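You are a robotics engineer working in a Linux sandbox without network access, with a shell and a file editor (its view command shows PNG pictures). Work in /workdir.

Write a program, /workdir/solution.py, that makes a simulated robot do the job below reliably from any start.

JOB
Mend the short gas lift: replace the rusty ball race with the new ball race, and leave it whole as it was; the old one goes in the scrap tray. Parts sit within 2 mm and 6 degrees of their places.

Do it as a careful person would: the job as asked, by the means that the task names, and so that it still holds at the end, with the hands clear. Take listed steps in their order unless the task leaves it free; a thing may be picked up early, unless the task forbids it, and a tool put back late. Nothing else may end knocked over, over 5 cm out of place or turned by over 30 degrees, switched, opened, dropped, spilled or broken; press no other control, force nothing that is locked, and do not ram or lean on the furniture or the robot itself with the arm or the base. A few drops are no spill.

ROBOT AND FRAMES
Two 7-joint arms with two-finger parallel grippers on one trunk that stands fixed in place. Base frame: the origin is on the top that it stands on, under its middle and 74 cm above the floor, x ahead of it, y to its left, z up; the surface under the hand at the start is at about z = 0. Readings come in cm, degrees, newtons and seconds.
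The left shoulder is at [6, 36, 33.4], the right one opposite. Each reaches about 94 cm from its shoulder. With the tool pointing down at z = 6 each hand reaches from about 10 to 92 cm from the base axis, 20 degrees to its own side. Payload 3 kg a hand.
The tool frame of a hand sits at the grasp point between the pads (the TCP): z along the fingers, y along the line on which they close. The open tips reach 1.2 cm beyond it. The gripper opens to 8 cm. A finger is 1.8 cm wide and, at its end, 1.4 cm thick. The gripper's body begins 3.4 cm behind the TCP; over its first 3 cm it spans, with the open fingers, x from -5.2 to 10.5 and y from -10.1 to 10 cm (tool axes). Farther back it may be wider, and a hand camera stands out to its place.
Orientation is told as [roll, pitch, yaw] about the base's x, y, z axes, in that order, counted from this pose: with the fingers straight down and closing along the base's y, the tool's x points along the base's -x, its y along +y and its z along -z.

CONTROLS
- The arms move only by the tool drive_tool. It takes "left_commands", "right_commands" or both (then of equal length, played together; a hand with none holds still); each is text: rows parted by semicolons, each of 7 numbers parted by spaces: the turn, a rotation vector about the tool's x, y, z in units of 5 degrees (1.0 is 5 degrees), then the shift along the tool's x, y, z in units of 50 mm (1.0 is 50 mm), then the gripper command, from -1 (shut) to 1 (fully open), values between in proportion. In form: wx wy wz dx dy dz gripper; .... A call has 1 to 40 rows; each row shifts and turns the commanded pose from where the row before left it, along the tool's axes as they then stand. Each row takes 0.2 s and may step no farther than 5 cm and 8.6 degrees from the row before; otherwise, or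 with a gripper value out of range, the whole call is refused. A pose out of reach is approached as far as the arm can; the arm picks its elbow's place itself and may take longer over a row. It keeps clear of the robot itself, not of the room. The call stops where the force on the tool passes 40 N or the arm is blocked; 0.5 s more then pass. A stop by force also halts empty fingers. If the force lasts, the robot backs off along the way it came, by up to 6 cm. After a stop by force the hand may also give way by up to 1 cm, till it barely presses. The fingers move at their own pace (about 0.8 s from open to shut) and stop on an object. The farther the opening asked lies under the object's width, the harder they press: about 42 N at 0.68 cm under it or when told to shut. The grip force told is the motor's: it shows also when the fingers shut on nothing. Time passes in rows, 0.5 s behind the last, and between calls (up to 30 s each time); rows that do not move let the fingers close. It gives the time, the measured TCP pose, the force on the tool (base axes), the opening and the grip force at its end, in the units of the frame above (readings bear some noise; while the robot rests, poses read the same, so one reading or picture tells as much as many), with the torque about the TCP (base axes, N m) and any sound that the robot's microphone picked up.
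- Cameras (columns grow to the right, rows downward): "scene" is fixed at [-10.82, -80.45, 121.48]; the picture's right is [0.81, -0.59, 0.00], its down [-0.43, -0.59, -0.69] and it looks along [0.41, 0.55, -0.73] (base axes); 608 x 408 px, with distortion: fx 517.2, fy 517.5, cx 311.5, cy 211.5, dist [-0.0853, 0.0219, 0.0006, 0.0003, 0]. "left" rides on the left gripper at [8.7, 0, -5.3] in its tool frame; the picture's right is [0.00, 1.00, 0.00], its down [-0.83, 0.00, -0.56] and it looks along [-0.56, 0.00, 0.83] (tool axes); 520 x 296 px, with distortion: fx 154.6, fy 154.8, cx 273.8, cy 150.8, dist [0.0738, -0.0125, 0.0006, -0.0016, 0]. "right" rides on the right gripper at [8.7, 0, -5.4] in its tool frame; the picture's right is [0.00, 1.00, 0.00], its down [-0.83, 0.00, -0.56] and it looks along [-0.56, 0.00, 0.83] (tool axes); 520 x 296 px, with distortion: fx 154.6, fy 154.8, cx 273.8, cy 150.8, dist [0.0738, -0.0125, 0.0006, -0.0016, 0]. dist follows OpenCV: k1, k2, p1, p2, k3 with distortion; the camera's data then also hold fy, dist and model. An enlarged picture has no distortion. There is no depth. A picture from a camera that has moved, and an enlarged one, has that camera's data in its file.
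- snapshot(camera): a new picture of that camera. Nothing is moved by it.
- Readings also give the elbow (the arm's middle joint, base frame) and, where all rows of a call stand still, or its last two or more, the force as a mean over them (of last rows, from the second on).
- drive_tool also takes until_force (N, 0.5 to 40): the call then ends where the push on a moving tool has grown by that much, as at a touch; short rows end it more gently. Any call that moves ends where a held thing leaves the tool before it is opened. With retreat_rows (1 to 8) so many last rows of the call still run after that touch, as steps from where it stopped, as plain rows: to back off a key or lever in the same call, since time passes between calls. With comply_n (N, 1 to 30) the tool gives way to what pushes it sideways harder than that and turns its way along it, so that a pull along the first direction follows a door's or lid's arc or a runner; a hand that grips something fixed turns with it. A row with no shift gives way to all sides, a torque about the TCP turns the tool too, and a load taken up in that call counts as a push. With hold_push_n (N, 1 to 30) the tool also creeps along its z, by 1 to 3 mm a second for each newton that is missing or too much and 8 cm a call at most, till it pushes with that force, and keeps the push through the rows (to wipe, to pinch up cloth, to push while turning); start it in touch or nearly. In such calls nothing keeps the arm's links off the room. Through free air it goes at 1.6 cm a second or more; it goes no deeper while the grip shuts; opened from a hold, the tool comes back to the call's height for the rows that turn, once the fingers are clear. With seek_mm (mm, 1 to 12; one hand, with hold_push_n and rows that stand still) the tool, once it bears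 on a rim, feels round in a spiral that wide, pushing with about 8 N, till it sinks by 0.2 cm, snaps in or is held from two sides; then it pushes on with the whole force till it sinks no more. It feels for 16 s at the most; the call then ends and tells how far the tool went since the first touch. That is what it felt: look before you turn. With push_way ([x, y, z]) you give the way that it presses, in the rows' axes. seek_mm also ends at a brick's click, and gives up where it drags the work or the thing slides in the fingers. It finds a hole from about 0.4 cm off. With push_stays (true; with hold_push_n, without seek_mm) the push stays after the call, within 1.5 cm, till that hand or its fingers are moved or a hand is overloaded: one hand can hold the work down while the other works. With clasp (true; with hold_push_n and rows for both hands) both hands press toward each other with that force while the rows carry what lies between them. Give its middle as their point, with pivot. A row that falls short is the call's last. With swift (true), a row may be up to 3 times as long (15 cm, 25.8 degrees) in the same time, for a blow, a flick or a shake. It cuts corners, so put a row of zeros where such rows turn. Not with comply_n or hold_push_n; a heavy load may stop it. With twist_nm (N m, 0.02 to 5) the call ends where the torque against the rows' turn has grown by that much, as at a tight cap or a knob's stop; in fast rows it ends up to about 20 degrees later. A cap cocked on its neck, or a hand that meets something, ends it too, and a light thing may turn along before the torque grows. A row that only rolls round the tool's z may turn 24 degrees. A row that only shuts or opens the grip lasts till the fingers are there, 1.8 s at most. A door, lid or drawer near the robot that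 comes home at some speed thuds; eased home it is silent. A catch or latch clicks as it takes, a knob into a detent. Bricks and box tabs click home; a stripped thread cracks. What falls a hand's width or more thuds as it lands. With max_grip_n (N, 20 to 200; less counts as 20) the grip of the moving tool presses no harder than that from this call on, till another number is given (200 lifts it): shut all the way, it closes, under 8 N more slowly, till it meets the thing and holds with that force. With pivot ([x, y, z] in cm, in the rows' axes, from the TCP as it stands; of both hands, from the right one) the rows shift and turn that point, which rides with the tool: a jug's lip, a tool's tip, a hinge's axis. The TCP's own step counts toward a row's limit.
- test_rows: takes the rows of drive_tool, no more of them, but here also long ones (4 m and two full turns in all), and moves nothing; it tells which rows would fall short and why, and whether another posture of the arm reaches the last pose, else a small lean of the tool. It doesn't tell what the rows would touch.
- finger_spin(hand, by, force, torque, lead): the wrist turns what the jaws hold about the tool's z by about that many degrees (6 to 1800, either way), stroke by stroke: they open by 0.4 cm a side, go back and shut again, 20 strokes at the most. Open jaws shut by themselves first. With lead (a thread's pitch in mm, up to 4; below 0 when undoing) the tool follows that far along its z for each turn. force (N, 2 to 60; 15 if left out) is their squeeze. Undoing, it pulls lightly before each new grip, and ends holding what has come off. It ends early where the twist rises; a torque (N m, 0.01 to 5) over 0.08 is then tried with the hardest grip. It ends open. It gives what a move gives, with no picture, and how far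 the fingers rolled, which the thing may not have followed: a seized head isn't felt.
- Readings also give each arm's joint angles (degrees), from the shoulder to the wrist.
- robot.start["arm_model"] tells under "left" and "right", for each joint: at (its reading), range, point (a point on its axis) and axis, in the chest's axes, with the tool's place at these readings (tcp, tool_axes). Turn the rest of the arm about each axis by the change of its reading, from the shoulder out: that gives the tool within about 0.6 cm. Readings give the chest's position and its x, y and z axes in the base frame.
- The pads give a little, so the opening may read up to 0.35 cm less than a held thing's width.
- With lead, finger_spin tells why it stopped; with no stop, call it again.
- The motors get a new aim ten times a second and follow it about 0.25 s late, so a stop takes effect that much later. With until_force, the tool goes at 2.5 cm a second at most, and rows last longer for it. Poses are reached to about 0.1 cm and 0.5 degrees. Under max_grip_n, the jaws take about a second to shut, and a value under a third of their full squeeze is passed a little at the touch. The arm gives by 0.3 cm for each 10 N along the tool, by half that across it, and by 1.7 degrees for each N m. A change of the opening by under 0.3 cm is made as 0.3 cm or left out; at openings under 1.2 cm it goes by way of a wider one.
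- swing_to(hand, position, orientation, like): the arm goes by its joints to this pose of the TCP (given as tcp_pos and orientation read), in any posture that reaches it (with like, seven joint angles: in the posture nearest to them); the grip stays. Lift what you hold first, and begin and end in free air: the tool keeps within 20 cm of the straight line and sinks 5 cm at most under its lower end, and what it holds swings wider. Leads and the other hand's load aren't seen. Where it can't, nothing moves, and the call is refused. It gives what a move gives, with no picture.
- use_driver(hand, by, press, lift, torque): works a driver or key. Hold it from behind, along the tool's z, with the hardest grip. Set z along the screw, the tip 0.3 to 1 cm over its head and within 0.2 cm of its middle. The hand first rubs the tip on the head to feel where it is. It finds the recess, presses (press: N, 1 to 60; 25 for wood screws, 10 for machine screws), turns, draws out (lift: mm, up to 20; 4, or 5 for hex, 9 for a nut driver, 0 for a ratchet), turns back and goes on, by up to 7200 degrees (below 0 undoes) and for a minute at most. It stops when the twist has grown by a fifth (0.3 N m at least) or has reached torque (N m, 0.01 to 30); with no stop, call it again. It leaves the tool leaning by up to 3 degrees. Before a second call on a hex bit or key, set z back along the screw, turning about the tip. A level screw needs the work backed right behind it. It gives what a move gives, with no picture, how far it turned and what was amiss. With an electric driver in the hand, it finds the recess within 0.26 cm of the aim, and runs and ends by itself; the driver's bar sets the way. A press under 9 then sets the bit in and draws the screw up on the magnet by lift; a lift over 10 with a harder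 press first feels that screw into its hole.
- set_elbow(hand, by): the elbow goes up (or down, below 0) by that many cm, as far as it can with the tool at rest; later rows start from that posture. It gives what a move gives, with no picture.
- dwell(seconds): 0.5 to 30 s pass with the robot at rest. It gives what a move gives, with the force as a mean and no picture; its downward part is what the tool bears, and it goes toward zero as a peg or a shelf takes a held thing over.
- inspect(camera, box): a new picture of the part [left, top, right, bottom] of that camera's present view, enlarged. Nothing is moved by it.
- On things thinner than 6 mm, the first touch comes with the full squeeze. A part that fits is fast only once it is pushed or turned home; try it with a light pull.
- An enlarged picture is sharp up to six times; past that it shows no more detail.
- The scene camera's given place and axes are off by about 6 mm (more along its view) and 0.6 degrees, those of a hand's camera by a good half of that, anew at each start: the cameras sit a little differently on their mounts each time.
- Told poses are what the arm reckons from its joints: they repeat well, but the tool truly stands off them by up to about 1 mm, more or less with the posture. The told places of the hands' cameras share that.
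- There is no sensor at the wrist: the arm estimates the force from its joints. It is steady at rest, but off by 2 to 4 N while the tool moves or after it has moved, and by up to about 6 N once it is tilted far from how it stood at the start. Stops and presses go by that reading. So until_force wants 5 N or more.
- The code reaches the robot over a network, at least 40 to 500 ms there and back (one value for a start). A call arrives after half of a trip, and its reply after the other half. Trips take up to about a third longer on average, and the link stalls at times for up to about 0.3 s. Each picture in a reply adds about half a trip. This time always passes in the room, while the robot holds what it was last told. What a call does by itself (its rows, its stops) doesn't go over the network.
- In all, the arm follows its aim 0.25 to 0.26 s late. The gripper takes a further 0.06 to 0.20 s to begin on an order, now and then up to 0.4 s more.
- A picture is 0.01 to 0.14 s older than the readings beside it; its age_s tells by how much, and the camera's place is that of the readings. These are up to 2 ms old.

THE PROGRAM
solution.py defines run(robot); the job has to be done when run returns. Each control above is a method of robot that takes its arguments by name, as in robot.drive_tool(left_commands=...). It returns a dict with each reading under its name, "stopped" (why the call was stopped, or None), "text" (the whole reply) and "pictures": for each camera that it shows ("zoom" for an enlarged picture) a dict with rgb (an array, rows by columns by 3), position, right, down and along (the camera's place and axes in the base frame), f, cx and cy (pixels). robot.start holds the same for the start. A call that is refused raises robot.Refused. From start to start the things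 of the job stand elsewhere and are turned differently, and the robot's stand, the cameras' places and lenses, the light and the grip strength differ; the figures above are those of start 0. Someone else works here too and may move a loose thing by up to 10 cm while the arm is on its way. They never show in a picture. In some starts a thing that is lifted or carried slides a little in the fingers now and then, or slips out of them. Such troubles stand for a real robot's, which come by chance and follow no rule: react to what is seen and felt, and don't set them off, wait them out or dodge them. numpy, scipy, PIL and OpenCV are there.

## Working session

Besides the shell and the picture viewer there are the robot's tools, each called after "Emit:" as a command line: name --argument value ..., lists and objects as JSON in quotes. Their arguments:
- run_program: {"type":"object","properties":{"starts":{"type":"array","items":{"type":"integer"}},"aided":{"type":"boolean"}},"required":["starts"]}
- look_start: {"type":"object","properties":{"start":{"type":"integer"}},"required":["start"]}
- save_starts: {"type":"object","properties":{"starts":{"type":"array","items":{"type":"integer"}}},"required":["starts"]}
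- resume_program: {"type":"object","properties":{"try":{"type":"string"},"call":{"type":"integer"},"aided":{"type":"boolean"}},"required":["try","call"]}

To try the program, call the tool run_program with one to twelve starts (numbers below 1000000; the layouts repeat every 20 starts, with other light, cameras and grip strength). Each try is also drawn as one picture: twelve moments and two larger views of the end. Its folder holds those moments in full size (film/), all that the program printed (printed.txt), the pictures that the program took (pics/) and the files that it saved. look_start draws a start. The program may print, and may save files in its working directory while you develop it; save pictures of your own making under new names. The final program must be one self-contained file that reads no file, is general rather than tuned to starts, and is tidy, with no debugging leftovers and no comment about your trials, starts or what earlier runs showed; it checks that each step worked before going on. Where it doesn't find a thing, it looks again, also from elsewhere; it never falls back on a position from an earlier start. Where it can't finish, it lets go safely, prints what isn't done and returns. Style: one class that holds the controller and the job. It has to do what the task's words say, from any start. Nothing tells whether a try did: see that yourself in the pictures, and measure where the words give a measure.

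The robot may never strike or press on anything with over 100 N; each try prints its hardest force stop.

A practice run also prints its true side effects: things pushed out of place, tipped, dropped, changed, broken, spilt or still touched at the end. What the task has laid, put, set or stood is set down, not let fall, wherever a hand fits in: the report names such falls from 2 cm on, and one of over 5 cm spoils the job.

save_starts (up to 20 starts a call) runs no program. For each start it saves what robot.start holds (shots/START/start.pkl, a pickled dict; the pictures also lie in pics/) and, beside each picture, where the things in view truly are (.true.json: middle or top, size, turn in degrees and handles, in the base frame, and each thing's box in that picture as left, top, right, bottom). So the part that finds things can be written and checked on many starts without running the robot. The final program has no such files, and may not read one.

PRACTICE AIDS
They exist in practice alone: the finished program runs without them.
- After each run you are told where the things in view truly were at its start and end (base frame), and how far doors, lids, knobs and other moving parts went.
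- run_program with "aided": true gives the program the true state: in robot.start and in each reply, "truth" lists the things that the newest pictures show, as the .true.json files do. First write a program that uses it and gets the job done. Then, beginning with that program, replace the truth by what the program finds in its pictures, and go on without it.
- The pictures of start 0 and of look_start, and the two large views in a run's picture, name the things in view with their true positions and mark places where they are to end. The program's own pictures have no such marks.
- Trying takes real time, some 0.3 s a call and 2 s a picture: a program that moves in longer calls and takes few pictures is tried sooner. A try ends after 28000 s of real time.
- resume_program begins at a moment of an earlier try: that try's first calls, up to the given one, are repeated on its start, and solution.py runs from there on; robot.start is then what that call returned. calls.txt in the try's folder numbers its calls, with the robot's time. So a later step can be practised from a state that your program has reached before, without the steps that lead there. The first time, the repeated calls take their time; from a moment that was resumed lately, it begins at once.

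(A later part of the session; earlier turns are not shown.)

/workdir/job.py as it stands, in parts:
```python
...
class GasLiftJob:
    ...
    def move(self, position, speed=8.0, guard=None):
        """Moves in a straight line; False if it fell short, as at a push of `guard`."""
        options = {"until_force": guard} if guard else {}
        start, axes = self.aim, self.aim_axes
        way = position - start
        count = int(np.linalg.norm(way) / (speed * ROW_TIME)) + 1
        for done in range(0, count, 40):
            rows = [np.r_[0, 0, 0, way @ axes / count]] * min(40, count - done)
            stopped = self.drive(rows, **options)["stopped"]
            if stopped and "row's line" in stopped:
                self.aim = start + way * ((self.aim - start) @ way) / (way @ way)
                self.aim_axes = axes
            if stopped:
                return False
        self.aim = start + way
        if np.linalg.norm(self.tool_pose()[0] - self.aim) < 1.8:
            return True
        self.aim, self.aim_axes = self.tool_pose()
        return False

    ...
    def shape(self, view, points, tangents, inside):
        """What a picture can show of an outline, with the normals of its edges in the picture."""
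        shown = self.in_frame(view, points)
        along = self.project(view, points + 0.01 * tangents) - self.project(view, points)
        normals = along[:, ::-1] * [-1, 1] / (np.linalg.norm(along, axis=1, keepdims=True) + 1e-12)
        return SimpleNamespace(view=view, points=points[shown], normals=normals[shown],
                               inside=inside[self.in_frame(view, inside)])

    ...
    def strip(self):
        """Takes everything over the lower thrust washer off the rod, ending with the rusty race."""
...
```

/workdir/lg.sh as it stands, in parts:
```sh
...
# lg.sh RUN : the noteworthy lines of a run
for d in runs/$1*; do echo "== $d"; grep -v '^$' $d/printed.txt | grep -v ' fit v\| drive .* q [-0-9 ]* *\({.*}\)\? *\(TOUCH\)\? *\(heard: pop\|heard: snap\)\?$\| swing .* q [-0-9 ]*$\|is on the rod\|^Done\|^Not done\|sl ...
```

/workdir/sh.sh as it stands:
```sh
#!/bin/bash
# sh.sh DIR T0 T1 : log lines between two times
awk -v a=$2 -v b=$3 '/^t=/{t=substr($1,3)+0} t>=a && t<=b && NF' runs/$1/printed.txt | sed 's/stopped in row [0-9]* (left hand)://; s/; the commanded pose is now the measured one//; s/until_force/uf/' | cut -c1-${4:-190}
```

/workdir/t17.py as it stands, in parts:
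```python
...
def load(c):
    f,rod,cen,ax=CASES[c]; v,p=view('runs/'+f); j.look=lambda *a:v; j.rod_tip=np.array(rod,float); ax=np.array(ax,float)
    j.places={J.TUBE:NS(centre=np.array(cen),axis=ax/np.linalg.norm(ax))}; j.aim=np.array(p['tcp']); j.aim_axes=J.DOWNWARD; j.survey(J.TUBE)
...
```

Emit:
run_program --starts '[248,250,251,252,253,254,255,256,257,259]' --aided true

```text
start 248: the program ran to its end; ended at 335 s after 241 calls; force stops 0; side effects: none; picture: runs/037_start248/film.png
truly, at the start (base frame, cm): new ball race middle [24.0, -9.0, 2.0], turned -90.0 degrees; outer tube middle [32.0, -22.0, 15.5], turned -90.0 degrees; nylon washer middle [32.0, -22.0, 20.6], turned -90.0 degrees; end washer middle [32.0, -22.0, 21.0], turned -90.0 degrees; retaining cap middle [32.0, -22.0, 22.0], turned -90.0 degrees; lift scrap top [26.8, 0.0, 1.3], turned -8.0 degrees; gas lift leaflet middle [58.3, -15.5, 13.3], turned -89.0 degrees
truly, at the end (base frame, cm): outer tube middle [32.0, -22.0, 15.5], turned -90.0 degrees; nylon washer middle [32.0, -22.0, 20.6], turned -112.0 degrees; end washer middle [29.3, -17.4, 2.7], turned 162.0 degrees; retaining cap middle [31.5, -8.0, 1.7], turned -90.0 degrees; rusty ball race middle [26.7, 0.6, 1.6], turned -166.0 degrees; lift scrap top [26.6, 0.6, 1.3], turned -5.0 degrees; clamped gas spring middle [32.0, -22.0, 11.6], turned -90.0 degrees; gas lift kit board middle [32.0, -22.0, 1.3], turned -90.0 degrees

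start 250: the program ran to its end; ended at 482 s after 268 calls; force stops 0; side effects: none; picture: runs/037_start250/film.png
truly, at the start (base frame, cm): new ball race middle [24.0, -4.0, 2.0], turned -90.0 degrees; outer tube middle [32.0, -17.0, 15.5], turned -90.0 degrees; nylon washer middle [32.0, -17.0, 20.6], turned -90.0 degrees; end washer middle [32.0, -17.0, 21.0], turned -90.0 degrees; retaining cap middle [32.0, -17.0, 22.0], turned -90.0 degrees; lift scrap top [35.0, 5.0, 1.3], turned -90.0 degrees; scrap tray middle [35.0, 5.0, 2.2], turned -90.0 degrees; gas lift leaflet middle [59.6, -26.5, 13.3], turned -87.0 degrees
truly, at the end (base frame, cm): outer tube middle [32.0, -17.0, 15.5], turned -90.0 degrees; nylon washer middle [32.0, -17.0, 20.6], turned 113.0 degrees; end washer middle [30.2, -12.0, 2.7], turned -89.0 degrees; retaining cap middle [25.0, 3.0, 1.7], turned -90.0 degrees; rusty ball race middle [35.4, 5.0, 1.6], turned -111.0 degrees; lift scrap top [35.0, 5.0, 1.3], turned -90.0 degrees; clamped gas spring middle [32.0, -17.0, 11.6], turned -90.0 degrees; gas lift kit board middle [32.0, -17.0, 1.3], turned -90.0 degrees; teal t-shirt middle [14.2, -93.0, 5.1], its own corners (two of the hem, then the upper outer ends) [[16.9, -83.4, 0.2], [15.0, -88.2, 0.1], [4.6, -83.3, 1.3], [9.5, -84.9, 0.5]], the middle of its top edge [14.4, -96.5, 9.0], 12% lying open

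start 251: the program ran to its end; ended at 297 s after 223 calls; force stops 0; side effects: lift race worn was dropped, not set down; picture: runs/037_start251/film.png
truly, at the start (base frame, cm): new ball race middle [24.0, -9.0, 2.0], turned -90.0 degrees; outer tube middle [32.0, -22.0, 15.5], turned -90.0 degrees; nylon washer middle [32.0, -22.0, 20.6], turned -90.0 degrees; end washer middle [32.0, -22.0, 21.0], turned -90.0 degrees; retaining cap middle [32.0, -22.0, 22.0], turned -90.0 degrees; lift scrap top [35.0, 0.0, 1.3], turned -90.0 degrees
truly, at the end (base frame, cm): rubber bumper middle [32.0, -21.9, 18.5], turned -91.0 degrees; new ball race middle [32.0, -22.0, 19.7], turned -91.0 degrees; thrust washer middle [12.6, -22.7, 1.2], turned 0.0 degrees; outer tube middle [41.5, 16.5, 5.0], turned -90.0 degrees; nylon washer middle [26.4, 5.5, 1.1], turned -92.0 degrees; end washer middle [23.0, 1.5, 1.1], turned -90.0 degrees; retaining cap middle [25.4, -2.5, 1.7], turned -90.0 degrees; rusty ball race middle [32.8, 2.1, 1.6], turned -77.0 degrees; lift scrap top [35.0, 0.1, 1.3], turned -90.0 degrees

start 252: the program ran to its end; ended at 422 s after 258 calls; force stops 0; side effects: lift race worn was dropped, not set down; picture: runs/037_start252/film.png
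truly, at the start (base frame, cm): new ball race middle [24.0, -9.0, 2.0], turned -90.0 degrees; outer tube middle [32.0, -22.0, 15.5], turned -90.0 degrees; nylon washer middle [32.0, -22.0, 20.6], turned -90.0 degrees; end washer middle [32.0, -22.0, 21.0], turned -90.0 degrees; retaining cap middle [32.0, -22.0, 22.0], turned -90.0 degrees; lift scrap top [35.0, 0.0, 1.3], turned -90.0 degrees
truly, at the end (base frame, cm): rubber bumper middle [32.0, -22.0, 18.5], turned -91.0 degrees; thrust washer middle [32.0, -22.0, 19.3], turned -91.0 degrees; new ball race middle [24.0, -9.0, 2.0], turned -90.0 degrees; thrust washer middle [21.5, -4.1, 1.1], turned -83.0 degrees; outer tube middle [41.0, 17.0, 5.0], turned -90.0 degrees; nylon washer middle [29.0, -8.0, 1.1], turned -92.0 degrees; end washer middle [22.4, 1.5, 1.1], turned -90.0 degrees; retaining cap middle [25.4, -2.0, 1.7], turned -90.0 degrees; rusty ball race middle [32.2, -7.3, 1.2], turned 111.0 degrees; lift scrap top [35.0, -0.1, 1.3], turned -90.0 degrees; clamped gas spring middle [32.0, -22.0, 11.6], turned -90.0 degrees; scrap tray middle [35.0, -0.1, 2.2], turned -90.0 degrees

start 253: the program ran to its end; ended at 532 s after 295 calls; force stops 0; side effects: none; picture: runs/037_start253/film.png
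truly, at the start (base frame, cm): new ball race middle [24.0, -9.0, 2.0], turned -90.0 degrees; outer tube middle [32.0, -22.0, 15.5], turned -90.0 degrees; nylon washer middle [32.0, -22.0, 20.6], turned -90.0 degrees; end washer middle [32.0, -22.0, 21.0], turned -90.0 degrees; retaining cap middle [32.0, -22.0, 22.0], turned -90.0 degrees; lift scrap top [35.0, 0.0, 1.3], turned -90.0 degrees
truly, at the end (base frame, cm): outer tube middle [32.0, -22.0, 15.5], turned -90.0 degrees; nylon washer middle [32.0, -22.0, 20.6], turned -113.0 degrees; retaining cap middle [25.0, -2.0, 1.7], turned -90.0 degrees; rusty ball race middle [35.4, -0.1, 1.6], turned -90.0 degrees; lift scrap top [35.0, 0.0, 1.3], turned -90.0 degrees

start 254: the program ran to its end; ended at 315 s after 228 calls; force stops 1, the hardest at 40 N; side effects: none; picture: runs/037_start254/film.png
truly, at the start (base frame, cm): new ball race middle [24.0, 1.0, 2.0], turned -90.0 degrees; outer tube middle [32.0, -12.0, 15.5], turned -90.0 degrees; nylon washer middle [32.0, -12.0, 20.6], turned -90.0 degrees; end washer middle [32.0, -12.0, 21.0], turned -90.0 degrees; retaining cap middle [32.0, -12.0, 22.0], turned -90.0 degrees; lift scrap top [32.9, 4.1, 1.3], turned -98.0 degrees; gas lift leaflet middle [60.1, -16.7, 13.3], turned -92.0 degrees
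truly, at the end (base frame, cm): new ball race middle [32.0, -12.0, 19.6], turned -89.0 degrees; outer tube middle [32.1, -12.0, 15.5], turned -90.0 degrees; nylon washer middle [31.8, -5.0, 2.0], turned -90.0 degrees; end washer middle [25.4, 8.5, 1.1], turned -90.0 degrees; retaining cap middle [20.0, -4.4, 1.7], turned 57.0 degrees; rusty ball race middle [32.9, 7.3, 1.6], turned -90.0 degrees; lift scrap top [32.9, 7.4, 1.3], turned -98.0 degrees; clamped gas spring middle [32.0, -12.0, 11.6], turned -90.0 degrees; teal t-shirt middle [14.2, -88.0, 5.1], its own corners (two of the hem, then the upper outer ends) [[16.9, -78.4, 0.2], [15.0, -83.2, 0.1], [4.6, -78.3, 1.3], [9.5, -79.9, 0.5]], the middle of its top edge [14.5, -91.5, 9.0], 12% lying open; gas lift kit board middle [32.0, -12.0, 1.3], turned -90.0 degrees; scrap tray middle [32.9, 7.4, 2.2], turned -98.0 degrees

start 255: the program ran to its end; ended at 768 s after 441 calls; force stops 0; side effects: none; picture: runs/037_start255/film.png
truly, at the start (base frame, cm): new ball race middle [24.0, -4.0, 2.0], turned -90.0 degrees; outer tube middle [32.0, -17.0, 15.5], turned -90.0 degrees; nylon washer middle [32.0, -17.0, 20.6], turned -90.0 degrees; end washer middle [32.0, -17.0, 21.0], turned -90.0 degrees; retaining cap middle [32.0, -17.0, 22.0], turned -90.0 degrees; lift scrap top [24.9, 5.7, 1.3], turned 81.0 degrees; gas lift leaflet middle [58.8, -20.0, 13.3], turned -92.0 degrees
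truly, at the end (base frame, cm): outer tube middle [32.1, -17.0, 15.5], turned -90.0 degrees; nylon washer middle [32.1, -17.0, 20.6], turned -90.0 degrees; end washer middle [32.0, -17.0, 21.0], turned -90.0 degrees; retaining cap middle [32.0, -17.0, 22.0], turned -134.0 degrees; rusty ball race middle [25.3, 5.7, 1.6], turned -90.0 degrees; lift scrap top [24.9, 5.7, 1.3], turned 81.0 degrees; scrap tray middle [24.9, 5.7, 2.2], turned 81.0 degrees; teal t-shirt middle [14.2, -93.0, 5.1], its own corners (two of the hem, then the upper outer ends) [[16.9, -83.4, 0.2], [15.0, -88.2, 0.1], [4.6, -83.3, 1.3], [9.5, -84.9, 0.5]], the middle of its top edge [14.4, -96.5, 9.0], 12% lying open

start 256: the program ran to its end; ended at 651 s after 409 calls; force stops 0; side effects: none; picture: runs/037_start256/film.png
truly, at the start (base frame, cm): new ball race middle [24.0, -9.0, 2.0], turned -90.0 degrees; outer tube middle [32.0, -22.0, 15.5], turned -90.0 degrees; nylon washer middle [32.0, -22.0, 20.6], turned -90.0 degrees; end washer middle [32.0, -22.0, 21.0], turned -90.0 degrees; retaining cap middle [32.0, -22.0, 22.0], turned -90.0 degrees; lift scrap top [35.0, 0.0, 1.3], turned -90.0 degrees; gas lift leaflet middle [57.7, -17.4, 13.3], turned -89.0 degrees; scrap tray middle [35.0, 0.0, 2.2], turned -90.0 degrees
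truly, at the end (base frame, cm): nylon washer middle [32.0, -22.0, 20.6], turned -104.0 degrees; end washer middle [31.2, -15.5, 2.2], turned 4.0 degrees; retaining cap middle [25.4, -2.5, 1.7], turned -90.0 degrees; rusty ball race middle [38.4, 6.4, 1.6], turned -87.0 degrees; lift scrap top [38.2, 7.2, 1.3], turned -92.0 degrees; clamped gas spring middle [32.0, -22.0, 11.6], turned -90.0 degrees; gas lift kit board middle [32.0, -22.0, 1.3], turned -90.0 degrees; scrap tray middle [38.2, 7.2, 2.2], turned -92.0 degrees; gas lift leaflet middle [57.7, -17.4, 13.3], turned -89.0 degrees

start 257: the program ran to its end; ended at 260 s after 181 calls; force stops 0; side effects: none; picture: runs/037_start257/film.png
truly, at the start (base frame, cm): new ball race middle [24.0, -9.0, 2.0], turned -90.0 degrees; outer tube middle [32.0, -22.0, 15.5], turned -90.0 degrees; nylon washer middle [32.0, -22.0, 20.6], turned -90.0 degrees; end washer middle [32.0, -22.0, 21.0], turned -90.0 degrees; retaining cap middle [32.0, -22.0, 22.0], turned -90.0 degrees; lift scrap top [35.0, 0.0, 1.3], turned -90.0 degrees; scrap tray middle [35.0, 0.0, 2.2], turned -90.0 degrees; gas lift leaflet middle [59.9, -24.5, 13.3], turned -85.0 degrees
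truly, at the end (base frame, cm): rubber bumper middle [32.0, -22.0, 18.5], turned -89.0 degrees; thrust washer middle [32.0, -22.0, 19.3], turned -89.0 degrees; new ball race middle [28.8, -17.5, 2.9], turned -94.0 degrees; thrust washer middle [27.9, -6.6, 1.1], turned -89.0 degrees; outer tube middle [41.0, 17.0, 5.0], turned -90.0 degrees; nylon washer middle [30.6, -16.2, 2.7], turned -90.0 degrees; end washer middle [22.3, 1.5, 1.1], turned -90.0 degrees; retaining cap middle [25.4, -2.0, 1.7], turned -90.0 degrees; rusty ball race middle [35.4, -0.1, 1.6], turned -90.0 degrees; lift scrap top [35.0, 0.0, 1.3], turned -90.0 degrees; clamped gas spring middle [32.0, -22.0, 11.6], turned -90.0 degrees; gas lift kit board middle [32.0, -22.0, 1.3], turned -90.0 degrees

start 259: the program ran to its end; ended at 433 s after 314 calls; force stops 0; side effects: none; picture: runs/037_start259/film.png
truly, at the start (base frame, cm): new ball race middle [24.0, -9.0, 2.0], turned -90.0 degrees; outer tube middle [32.0, -22.0, 15.5], turned -90.0 degrees; nylon washer middle [32.0, -22.0, 20.6], turned -90.0 degrees; end washer middle [32.0, -22.0, 21.0], turned -90.0 degrees; retaining cap middle [32.0, -22.0, 22.0], turned -90.0 degrees; lift scrap top [22.2, 0.7, 1.3], turned 111.0 degrees; gas lift leaflet middle [58.6, -31.4, 13.3], turned -91.0 degrees
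truly, at the end (base frame, cm): new ball race middle [32.0, -22.0, 19.6], turned -123.0 degrees; outer tube middle [32.0, -22.0, 15.5], turned -90.0 degrees; nylon washer middle [32.0, -22.0, 20.6], turned -90.0 degrees; end washer middle [32.0, -22.0, 21.0], turned -90.0 degrees; retaining cap middle [32.0, -22.0, 22.0], turned -90.0 degrees; rusty ball race middle [22.6, 0.6, 1.6], turned -112.0 degrees; lift scrap top [22.2, 0.7, 1.3], turned 111.0 degrees; scrap tray middle [22.2, 0.7, 2.2], turned 111.0 degrees
```

```bash
cd /workdir; for s in 248 250 251 252 253 254 255 256 257 259; do echo == $s; grep -v '^$' runs/037_start$s/printed.txt | grep 'FORCED\|DRAG\|Stopping\|slipped\|More than\|gone with\|Traceback\|Error\|limit at\|blocked\|REFUSED' | sed 's/stopped in row [0-9]* (left hand)://; s/; the commanded pose is now the measured one//; s/until_force/uf/' | cut -c1-175 | head -16; done
```

```text
== 248
t=53.2 FORCED DROP end washer [32.36, -19.93, 26.57]
The end washer has slipped out of the fingers.
t=332.2 DRAG end washer
Stopping, as the hand cannot get to the end washer.
== 250
t=73.0 FORCED DROP end washer [30.78, -13.79, 26.41]
The end washer has slipped out of the fingers.
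t=399.1 FORCED DROP nylon washer [29.19, -10.31, 26.46]
The nylon washer has slipped out of the fingers.
t=477.4 DRAG end washer
Stopping, as the hand cannot get to the end washer.
== 251
t=174.8 FORCED DROP rusty ball race [32.32, -18.69, 26.5]
The rusty ball race has slipped out of the fingers.
t=260.4 FORCED DROP upper thrust washer [31.17, -20.88, 26.5]
The upper thrust washer has slipped out of the fingers.
t=273.4 REFUSED swing_to [ 27.  -24.   26.4] [0. 0. 0.] it found no way there; nothing moved
t=273.4 REFUSED swing_to [ 27.  -24.   26.4] [0. 0. 0.] it found no way there; nothing moved
Stopping, as the upper thrust washer was not found.
== 252
t=178.5 FORCED DROP rusty ball race [32.77, -15.84, 26.52]
The rusty ball race has slipped out of the fingers.
Stopping, as the rusty race could not be laid in the tray.
== 253
The end washer has slipped out of the fingers.
The end washer has slipped out of the fingers.
t=473.6 FORCED DROP end washer [30.93, -19.35, 26.63]
The end washer has slipped out of the fingers.
Stopping, as the end washer was not found.
== 254
t=28.3 FORCED DROP retaining cap [31.09, -8.82, 26.65]
The retaining cap has slipped out of the fingers.
t=70.6 FORCED DROP nylon washer [31.84, -6.15, 26.57]
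The nylon washer has slipped out of the fingers.
t=273.0 DRAG nylon washer
t=298.7 #217 drive [31.91, -5.51, 4.05] [-0.1, -34.8, -89.9] F [0.2, 2.1, 3.7] w 0.0 q 68 25 -8 136 121 23 -146 {'uf': 6}  the force on the tool passed its limit at 40 N (the 
t=311.7 DRAG nylon washer
Stopping, as the hand cannot get to the nylon washer.
== 255
t=38.8 FORCED DROP retaining cap [31.64, -9.82, 26.58]
The retaining cap has slipped out of the fingers.
t=705.5 FORCED DROP retaining cap [31.46, -12.45, 26.6]
The retaining cap has slipped out of the fingers.
== 256
t=357.4 FORCED DROP end washer [30.76, -18.52, 26.63]
The end washer has slipped out of the fingers.
t=395.2 FORCED DROP end washer [30.88, -16.64, 26.6]
The end washer has slipped out of the fingers.
t=409.6 DRAG end washer
t=448.8 DRAG end washer
t=489.3 DRAG end washer
t=530.0 DRAG end washer
t=570.8 DRAG end washer
t=611.6 DRAG end washer
Stopping, as the end washer was not found.
== 257
t=87.8 FORCED DROP nylon washer [30.64, -15.4, 26.54]
The nylon washer has slipped out of the fingers.
t=216.6 FORCED DROP new ball race [29.3, -17.33, 26.67]
The new ball race has slipped out of the fingers.
t=233.2 DRAG new ball race
t=256.8 DRAG new ball race
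Stopping, as the hand cannot get to the new ball race.
== 259
t=205.8 FORCED DROP new ball race [30.28, -19.02, 26.64]
The new ball race has slipped out of the fingers.
```

```bash
cd /workdir && python3 - <<'E'
import cv2,numpy as np,glob,pickle
def last(s,k,pat='v*.png'): return sorted(glob.glob(f'runs/037_start{s}/{pat}'))[k]
fs=[last(248,-2),last(250,-2),last(254,-2),last(257,-2),last(256,-14),last(252,-2),last(248,-1),last(257,-1)]
ims=[]
for f in fs:
    im=cv2.imread(f); s=300/im.shape[0]; im=cv2.resize(im,None,fx=s,fy=s,interpolation=cv2.INTER_AREA); cv2.putText(im,f[14:],(4,14),0,0.5,(0,255,255),1); ims.append(im)
rows=[np.hstack(ims[:4]),np.hstack(ims[4:])]
W=max(r.shape[1] for r in rows)
cv2.imwrite('v/a.png',np.vstack([np.pad(r,((0,0),(0,W-r.shape[1]),(0,0))) for r in rows]))
p=pickle.load(open(last(257,-1,'v*.pkl'),'rb'))
for t in p['truth']: print({k:v for k,v in t.items() if k!='box'})
E
./sh.sh 037_start252 178 260 170 | grep -v ' drive ' | head -50
```

```text
{'name': 'rubber bumper', 'centre': [32.0, -22.0, 18.5], 'size': [2.2, 2.2, 1.2], 'yaw': -89.0, 'tilt': 0, 'foot_top_z': [17.9, 19.1]}
{'name': 'thrust washer', 'centre': [32.0, -22.0, 19.3], 'size': [2.5, 2.5, 0.3], 'yaw': -89.0, 'tilt': 0, 'foot_top_z': [19.1, 19.4]}
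{'name': 'new ball race', 'centre': [28.8, -17.5, 2.9], 'size': [2.5, 2.5, 0.5], 'yaw': -94.0, 'tilt': 10, 'foot_top_z': [2.4, 3.5]}
{'name': 'thrust washer', 'centre': [27.9, -6.6, 1.1], 'size': [2.5, 2.5, 0.3], 'yaw': -89.0, 'tilt': 0, 'foot_top_z': [0.9, 1.2]}
{'name': 'outer tube', 'centre': [41.0, 17.0, 5.0], 'size': [5.0, 5.0, 10.0], 'yaw': -90.0, 'tilt': 0, 'foot_top_z': [0.0, 10.0]}
{'name': 'nylon washer', 'centre': [30.6, -16.2, 2.7], 'size': [3.4, 3.4, 0.3], 'yaw': -90.0, 'tilt': 0, 'foot_top_z': [2.5, 2.8]}
{'name': 'end washer', 'centre': [22.3, 1.5, 1.1], 'size': [2.8, 2.8, 0.4], 'yaw': -90.0, 'tilt': 0, 'foot_top_z': [0.9, 1.3]}
{'name': 'retaining cap', 'centre': [25.4, -2.0, 1.7], 'size': [2.4, 2.4, 1.5], 'yaw': -90.0, 'tilt': 0, 'foot_top_z': [0.9, 2.4]}
{'name': 'rusty ball race', 'centre': [35.4, -0.1, 1.6], 'size': [2.5, 2.5, 0.5], 'yaw': -90.0, 'tilt': 0, 'foot_top_z': [1.3, 1.8]}
{'name': 'lift scrap', 'top': [35.0, 0.0, 1.3], 'size': [11.4, 8.4], 'yaw': -90.0}
{'name': 'clamped gas spring', 'centre': [32.0, -22.0, 11.6], 'size': [12.0, 12.0, 21.4], 'yaw': -90.0, 'tilt': 0, 'foot_top_z': [0.9, 22.3]}
{'name': 'gas lift kit board', 'centre': [32.0, -22.0, 1.3], 'size': [62.0, 28.0, 2.5], 'yaw': -90.0, 'tilt': 0, 'foot_top_z': [0.0, 2.5]}
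{'name': 'scrap tray', 'centre': [35.0, 0.0, 2.2], 'size': [12.0, 9.0, 2.5], 'yaw': -90.0, 'tilt': 0, 'foot_top_z': [0.9, 3.4]}
{'name': 'gas lift leaflet', 'centre': [59.9, -24.5, 13.3], 'size': [42.0, 19.3, 26.5], 'yaw': -85.0, 'tilt': 0, 'foot_top_z': [0.0, 26.5]}
t=178.5 FORCED DROP rusty ball race [32.77, -15.84, 26.52]
t=181.4 #126 swing [32.58, 0.09, 26.57] [0.0, 0.1, 0.0] F [0.4, -1.2, -0.1] w 0.0 q 54 -12 -1 143 0 50 54  
t=181.4   scan v033 scrap tray 0.57 [35.   0.1  2. ] [0.13 0.99 0.  ] 2.8s
t=181.4   fit v034 scrap tray [35.43 -0.04  1.47] [ 0.001 -0.998  0.058] merit 1.58 met 0.16 ERR [ 0.43 -0.04 -0.73] tilt 0
t=187.5 #130 swing [35.46, -0.05, 26.55] [0.2, 0.3, 0.0] F [-1.7, -1.1, -0.1] w 0.0 q 53 -9 -2 139 0 50 51  
t=193.6   fit v036 scrap tray [35.44  0.05  1.77] [-0.    -1.     0.005] merit 1.56 met 0.75 ERR [ 0.44  0.05 -0.43] tilt 0
The rusty ball race has slipped out of the fingers.
t=197.8   nofit v037 rusty ball race score 0.00 met -1.00
t=198.9 #137 swing [33.43, -0.09, 26.43] [0.0, 0.0, 0.0] F [0.4, -1.4, -0.8] w 0.0 q 52 -11 1 142 0 49 53  
t=198.9   scan v038 rusty ball race 0.47 [32.2 -7.4  1. ] [0. 0. 1.] 0.1s
t=198.9   fit v039 rusty ball race [32.13 -7.22  1.38]  merit 1.26 met 0.72 ERR [-0.07  0.08  0.18] tilt 180
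t=200.5 #140 swing [35.4, 0.02, 26.37] [0.0, 0.1, 0.0] F [-0.9, -1.9, 0.5] w 0.0 q 50 -9 0 140 0 49 51  
t=200.5   fit v040 scrap tray [35.17 -0.02  1.47] [ 0.   -1.    0.01] merit 1.71 met 0.99 ERR [ 0.17 -0.02 -0.73] tilt 0
t=202.1 #142 swing [32.16, -7.28, 26.43] [0.1, 0.0, -0.1] F [-0.7, -0.6, 1.5] w 0.0 q 54 -2 5 132 0 50 59  
t=202.1   fit v041 rusty ball race [32.09 -7.25  1.47]  merit 1.51 met 0.88 ERR [-0.11  0.05  0.27] tilt 180
t=210.4 #148 swing [32.14, -7.27, 36.37] [-0.2, 0.2, -119.9] F [-0.5, -1.8, -0.1] w 3.69 q 58 -8 1 123 0 65 -61  
t=221.0   nofit v043 rusty ball race score 0.24 met 0.18
t=228.6 #153 swing [32.07, -7.23, 36.4] [0.1, -0.1, -0.1] F [-0.8, -3.0, 0.7] w 3.69 q 53 -9 6 124 1 65 58  
t=228.6   fit v044 rusty ball race [32.11 -7.28  1.69]  merit 1.45 met 0.72 ERR [-0.09  0.02  0.49] tilt 180
t=230.2 #155 swing [35.16, 0.01, 26.39] [0.0, 0.0, 0.0] F [-0.1, -2.3, 1.7] w 3.69 q 49 -9 2 140 0 49 51  
t=230.2   fit v045 scrap tray [35.25 -0.03  1.42] [-0.002 -1.     0.007] merit 1.73 met 0.99 ERR [ 0.25 -0.03 -0.78] tilt 0
t=231.8 #157 swing [32.09, -7.34, 26.38] [0.1, -0.1, -0.1] F [0.6, -2.4, 0.9] w 3.69 q 52 -2 8 132 0 50 59  
t=231.8   fit v046 rusty ball race [32.08 -7.23  1.46]  merit 1.54 met 0.90 ERR [-0.12  0.07  0.26] tilt 180
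t=237.1 #163 swing [32.1, -7.23, 36.41] [0.1, -0.1, 15.0] F [0.9, -1.7, -0.1] w 3.69 q 55 -9 4 124 0 65 74  
t=247.6   fit v048 rusty ball race [32.08 -7.3   1.29]  merit 1.47 met 0.84 ERR [-0.12  0.    0.09] tilt 180
t=251.4   fit v049 rusty ball race [32.08 -7.31  1.23]  merit 1.41 met 0.83 ERR [-0.12 -0.01  0.03] tilt 180
t=259.2 #172 swing [32.09, -7.28, 36.44] [0.1, 0.0, -0.2] F [0.0, -1.4, 0.7] w 3.69 q 55 -9 4 124 0 65 58  
t=259.2   fit v050 rusty ball race [32.11 -7.27  1.64]  merit 1.45 met 0.79 ERR [-0.09  0.03  0.44] tilt 180
```

View /workdir/v/a.png

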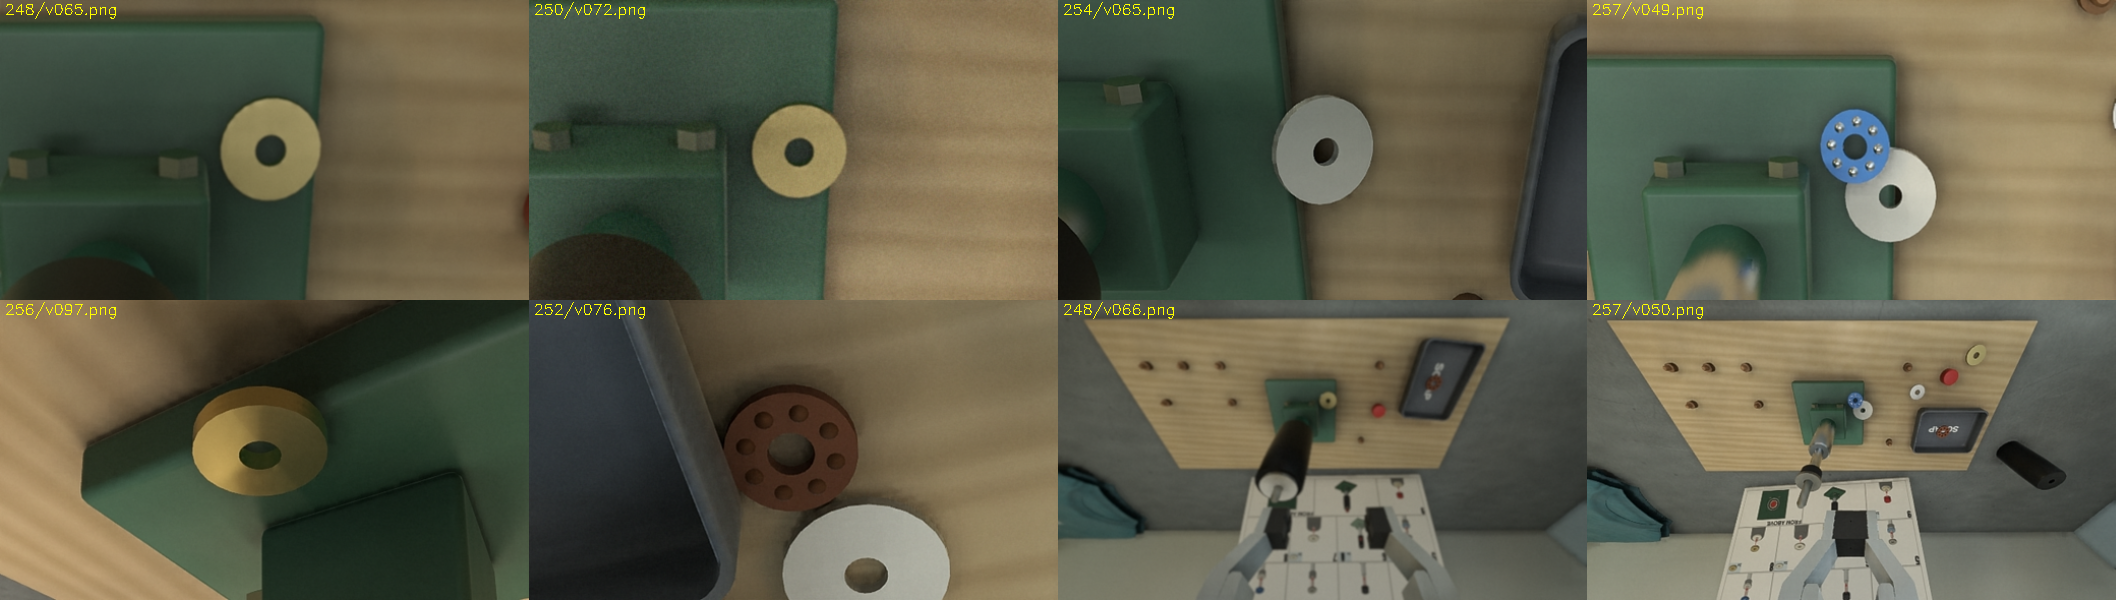

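```bash
cd /workdir && python3 - <<'E'
import glob,re
n=0
for d in sorted(glob.glob('runs/0[23][0-9]_*')):
    if int(d[5:8])<27: continue
    L=[l for l in open(d+'/printed.txt').read().split('\n') if l.strip()]; n+=1
    forced=False; last=''
    for i,l in enumerate(L):
        if 'FORCED' in l or 'PLACING' in l: forced=True
        if 'slipped out' in l:
            if not forced:
                k=[m for m in L[max(0,i-6):i] if 'left the tool' in m] or L[i-2:i-1]
                print(d[5:],l[4:22],'|',re.sub(r'F \[.*?\] ','',k[0])[:75])
            forced=False
print(n)
E
./sh.sh 037_start252 245 330 200 | grep -v 'swing\|fit v' | head -30; ./sh.sh 037_start256 409 450 190
```

```text
031_start12 outer tube has sli | t=237.8 #189 drive [41.56, 16.46, 21.04] [0.2, -0.2, -0.2] w 0.38 q 28 -13 
031_start6 retaining cap has  | t=35.0 #26 swing [25.5, -1.94, 26.66] [-0.1, 0.0, 0.0] w 0.0 q 61 -16 2 146
032_start15 upper thrust washe | t=130.0 #96 drive [32.04, -16.85, 26.56] [0.1, -0.1, 0.1] w 0.0 q 61 11 3 1
032_start19 end washer has sli | t=50.7 #44 drive [31.94, 0.51, 18.03] [0.1, 0.1, 0.0] w 0.0 q 54 -3 0 148 0
033_start103 end washer has sli | t=57.5 #46 drive [22.51, 2.01, 15.28] [0.1, 0.1, 0.0] w 0.0 q 60 -8 4 160 2
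033_start104 nylon washer has s | t=76.9 #64 swing [30.98, -15.48, 27.15] [-0.5, -0.3, 0.1] w 0.0 q 62 8 2 11
034_start208 outer tube has sli | t=212.6 #127 swing [55.85, 9.01, 44.44] [0.1, 0.0, 29.1] w 0.0 q 29 1 0 101
035_start230 outer tube has sli | t=280.5 #149 swing [41.82, 21.39, 44.45] [-0.7, -45.6, -179.4] w 0.0 q 12 -
036_start240 outer tube has sli | t=270.4 #164 swing [42.42, 17.99, 44.62] [0.1, 1.4, -84.5] w 0.9 q 18 -28 7
036_start245 outer tube has sli | t=349.2 #163 drive [47.94, 24.0, 25.79] [-0.2, 44.4, -96.2] w 0.5 q 31 -2 0
037_start253 end washer has sli | t=70.2 #42 drive [32.01, -22.04, 24.16] [0.1, -0.1, 0.1] w 0.0 q 64 20 2 10
037_start253 end washer has sli | t=92.6 #57 drive [22.47, 1.97, 22.92] [-0.1, -0.2, 0.1] w 0.0 q 62 -21 3 15
62
t=247.6 #164 drive [32.08, -7.22, 11.46] [0.1, -0.1, 14.9] F [-1.0, -2.4, 0.4] w 3.69 q 57 15 2 136 -1 29 75 {'uf': 10} 
t=251.4 #166 drive [32.1, -7.25, 5.07] [0.1, -0.1, 14.9] F [-0.6, -2.9, 2.0] w 3.69 q 57 24 2 135 -2 21 76 {'uf': 10} 
t=252.9 #168 drive [32.11, -7.25, 5.08] [0.1, -0.1, 14.9] F [-0.6, -2.9, 2.0] w 3.69 q 57 24 2 135 -2 21 76  
t=254.1 #169 drive [32.1, -7.27, 4.61] [0.2, -0.1, 14.9] F [0.5, -2.0, 2.8] w 3.69 q 57 25 2 135 -2 20 76 {'uf': 8} TOUCH
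t=255.3 #170 drive [32.1, -7.27, 6.61] [0.1, -0.1, 14.9] F [0.6, -3.5, -1.4] w 3.69 q 57 22 2 136 -2 23 75  
t=258.0 #171 drive [32.06, -7.28, 36.5] [0.1, -0.1, 14.8] F [0.5, -3.0, 0.0] w 3.69 q 54 -9 4 124 1 65 73  
t=264.0 #179 drive [32.16, -7.3, 26.38] [0.1, 0.0, 0.0] F [-0.5, -1.7, -0.8] w 3.69 q 54 -2 5 132 0 50 59  
t=265.2 #180 drive [32.11, -7.26, 28.41] [0.1, 0.0, 0.0] F [-0.4, -2.8, -1.1] w 3.69 q 53 -4 6 131 0 53 59  
t=266.5 #181 drive [32.07, -7.25, 36.45] [0.1, 0.0, 0.0] F [-1.1, -2.1, -1.8] w 3.69 q 53 -9 6 124 1 65 58  
t=281.9 #183 drive [32.12, -7.25, 11.41] [-0.2, 0.1, -164.9] F [-0.5, -2.7, 1.8] w 3.69 q 57 15 1 136 -1 29 -105 {'uf': 10} 
t=285.7 #185 drive [32.37, -7.31, 4.97] [-0.2, 0.0, -164.9] F [-1.7, -4.0, 1.6] w 3.69 q 57 25 2 135 -2 21 -105 {'uf': 10} 
t=287.2 #187 drive [32.38, -7.31, 4.97] [-0.2, 0.1, -164.9] F [-1.7, -3.9, 1.7] w 3.69 q 57 25 2 135 -2 21 -105  
t=288.5 #188 drive [32.36, -7.36, 4.62] [-0.3, 0.0, -164.9] F [-1.1, -3.3, 2.5] w 3.69 q 57 25 2 134 -2 21 -104 {'uf': 8} TOUCH
t=289.7 #189 drive [32.42, -7.25, 6.62] [-0.1, 0.1, -164.9] F [0.0, -2.4, -1.3] w 3.69 q 56 22 2 135 -2 23 -105  
t=292.5 #190 drive [32.41, -7.27, 36.44] [-0.1, 0.0, -164.9] F [-0.4, -2.7, -2.1] w 3.69 q 53 -8 6 123 1 65 -107  
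t=301.9 #198 drive [32.17, -7.28, 26.36] [0.0, -0.1, -0.1] F [-0.5, -1.7, 1.2] w 3.69 q 50 -2 9 132 0 50 59  
t=303.2 #199 drive [32.13, -7.25, 28.43] [0.0, -0.1, -0.1] F [-1.0, -2.2, -0.5] w 3.69 q 50 -4 9 131 1 53 58  
t=304.4 #200 drive [32.07, -7.26, 36.43] [0.0, -0.1, -0.1] F [-2.2, -3.0, 0.1] w 3.69 q 50 -9 9 124 1 65 58  
t=318.0 #202 drive [32.1, -7.27, 11.47] [-0.2, 0.0, -89.9] F [0.1, -2.3, 1.8] w 3.69 q 57 15 2 136 0 29 -31 {'uf': 10} 
t=319.7 #204 drive [32.07, -7.27, 13.46] [-0.2, 0.0, -89.9] F [-0.8, -2.3, -0.4] w 3.69 q 57 12 2 136 0 32 -31  
t=321.9 #205 drive [32.11, -7.25, 36.43] [-0.2, -0.1, -89.9] F [-1.3, -3.6, -0.5] w 3.69 q 55 -9 4 124 1 65 -32  
t=409.6 #290 swing [31.02, -16.69, 26.51] [-0.1, 0.0, 0.0] F [-0.4, 1.0, 2.8] w 1.4 q 62 10 3 116 -1 54 65  
t=409.6 DRAG end washer
t=411.1 #292 drive [31.01, -16.68, 26.49] [-0.1, -0.1, 0.0] F [-0.4, 1.1, 3.1] w 0.0 q 62 10 3 116 -1 54 65  
t=412.3 #293 drive [30.99, -16.65, 28.47] [-0.1, -0.1, 0.0] F [-0.6, 1.5, 2.2] w 0.0 q 62 9 3 115 -1 56 65  
t=413.5 #294 drive [31.08, -16.6, 36.48] [-0.1, -0.1, 0.0] F [0.1, -0.1, 2.2] w 0.0 q 61 5 4 108 0 68 65  
t=418.1 #295 swing [31.48, -15.92, 36.49] [-0.1, -45.1, -119.9] F [0.4, 0.1, 2.2] w 0.0 q 52 -3 3 125 56 51 -99  
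t=428.1 #296 drive [31.49, -15.94, 13.19] [-0.2, -45.0, -119.9] F [-0.3, 0.2, 2.9] w 0.0 q 53 21 4 126 79 38 -131 {'uf': 10} 
t=428.1   fit v079 end washer [ 30.85 -16.8    2.76]  merit 1.69 met 0.26 ERR [-0.05 -0.2   0.06] tilt 0
t=431.6 #298 drive [31.28, -16.08, 6.96] [-0.2, -45.0, -119.9] F [0.4, -0.5, 2.6] w 0.0 q 52 30 6 123 85 36 -139 {'uf': 10} 
t=431.6   fit v080 end washer [ 30.91 -16.77   2.8 ]  merit 1.22 met 0.88 ERR [ 0.01 -0.17  0.1 ] tilt 0
t=434.9 #300 drive [31.31, -16.06, 6.17] [-0.2, -44.3, -119.7] F [-0.6, 0.8, 4.0] w 0.0 q 52 31 6 122 85 35 -139 {'uf': 6} TOUCH
t=437.1 #301 drive [34.28, -10.77, 6.19] [0.1, -44.5, -119.9] F [1.2, -1.3, 4.0] w 0.0 q 48 28 4 127 83 39 -143  
t=438.5 #302 drive [34.28, -10.79, 8.11] [0.1, -45.0, -119.9] F [0.0, 0.5, 2.2] w 0.0 q 48 26 4 128 82 40 -141  
t=441.1 #303 drive [34.33, -10.83, 36.45] [0.1, -44.9, -119.9] F [0.6, -0.6, 2.4] w 0.0 q 45 -7 3 129 55 56 -103  
t=445.7 #304 swing [33.87, -11.56, 36.49] [0.2, 0.0, 0.0] F [-1.0, 0.8, 2.6] w 0.0 q 44 -1 15 114 0 66 60  
t=445.7   nofit v081 end washer score 0.04 met -1.00
t=447.1 #306 swing [31.94, -11.62, 26.53] [-0.1, -0.1, 0.0] F [0.8, 0.5, 1.6] w 0.0 q 62 3 0 125 0 52 62  
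t=447.1   scan v082 end washer 0.62 [ 31.4 -17.    1.1] [0. 0. 1.] 0.1s
t=447.1   fit v083 end washer [ 31.03 -16.71   2.68]  merit 1.65 met 0.82 ERR [ 0.13 -0.11 -0.02] tilt 0
t=448.8 #309 swing [30.98, -16.76, 26.52] [0.1, -0.1, 0.0] F [0.3, 0.1, 2.6] w 0.0 q 63 10 2 116 0 54 65  
t=448.8 DRAG end washer
t=449.9 #311 drive [31.01, -16.72, 26.53] [0.0, -0.1, 0.0] F [0.4, 0.2, 2.7] w 0.0 q 63 10 2 116 0 54 65  
```

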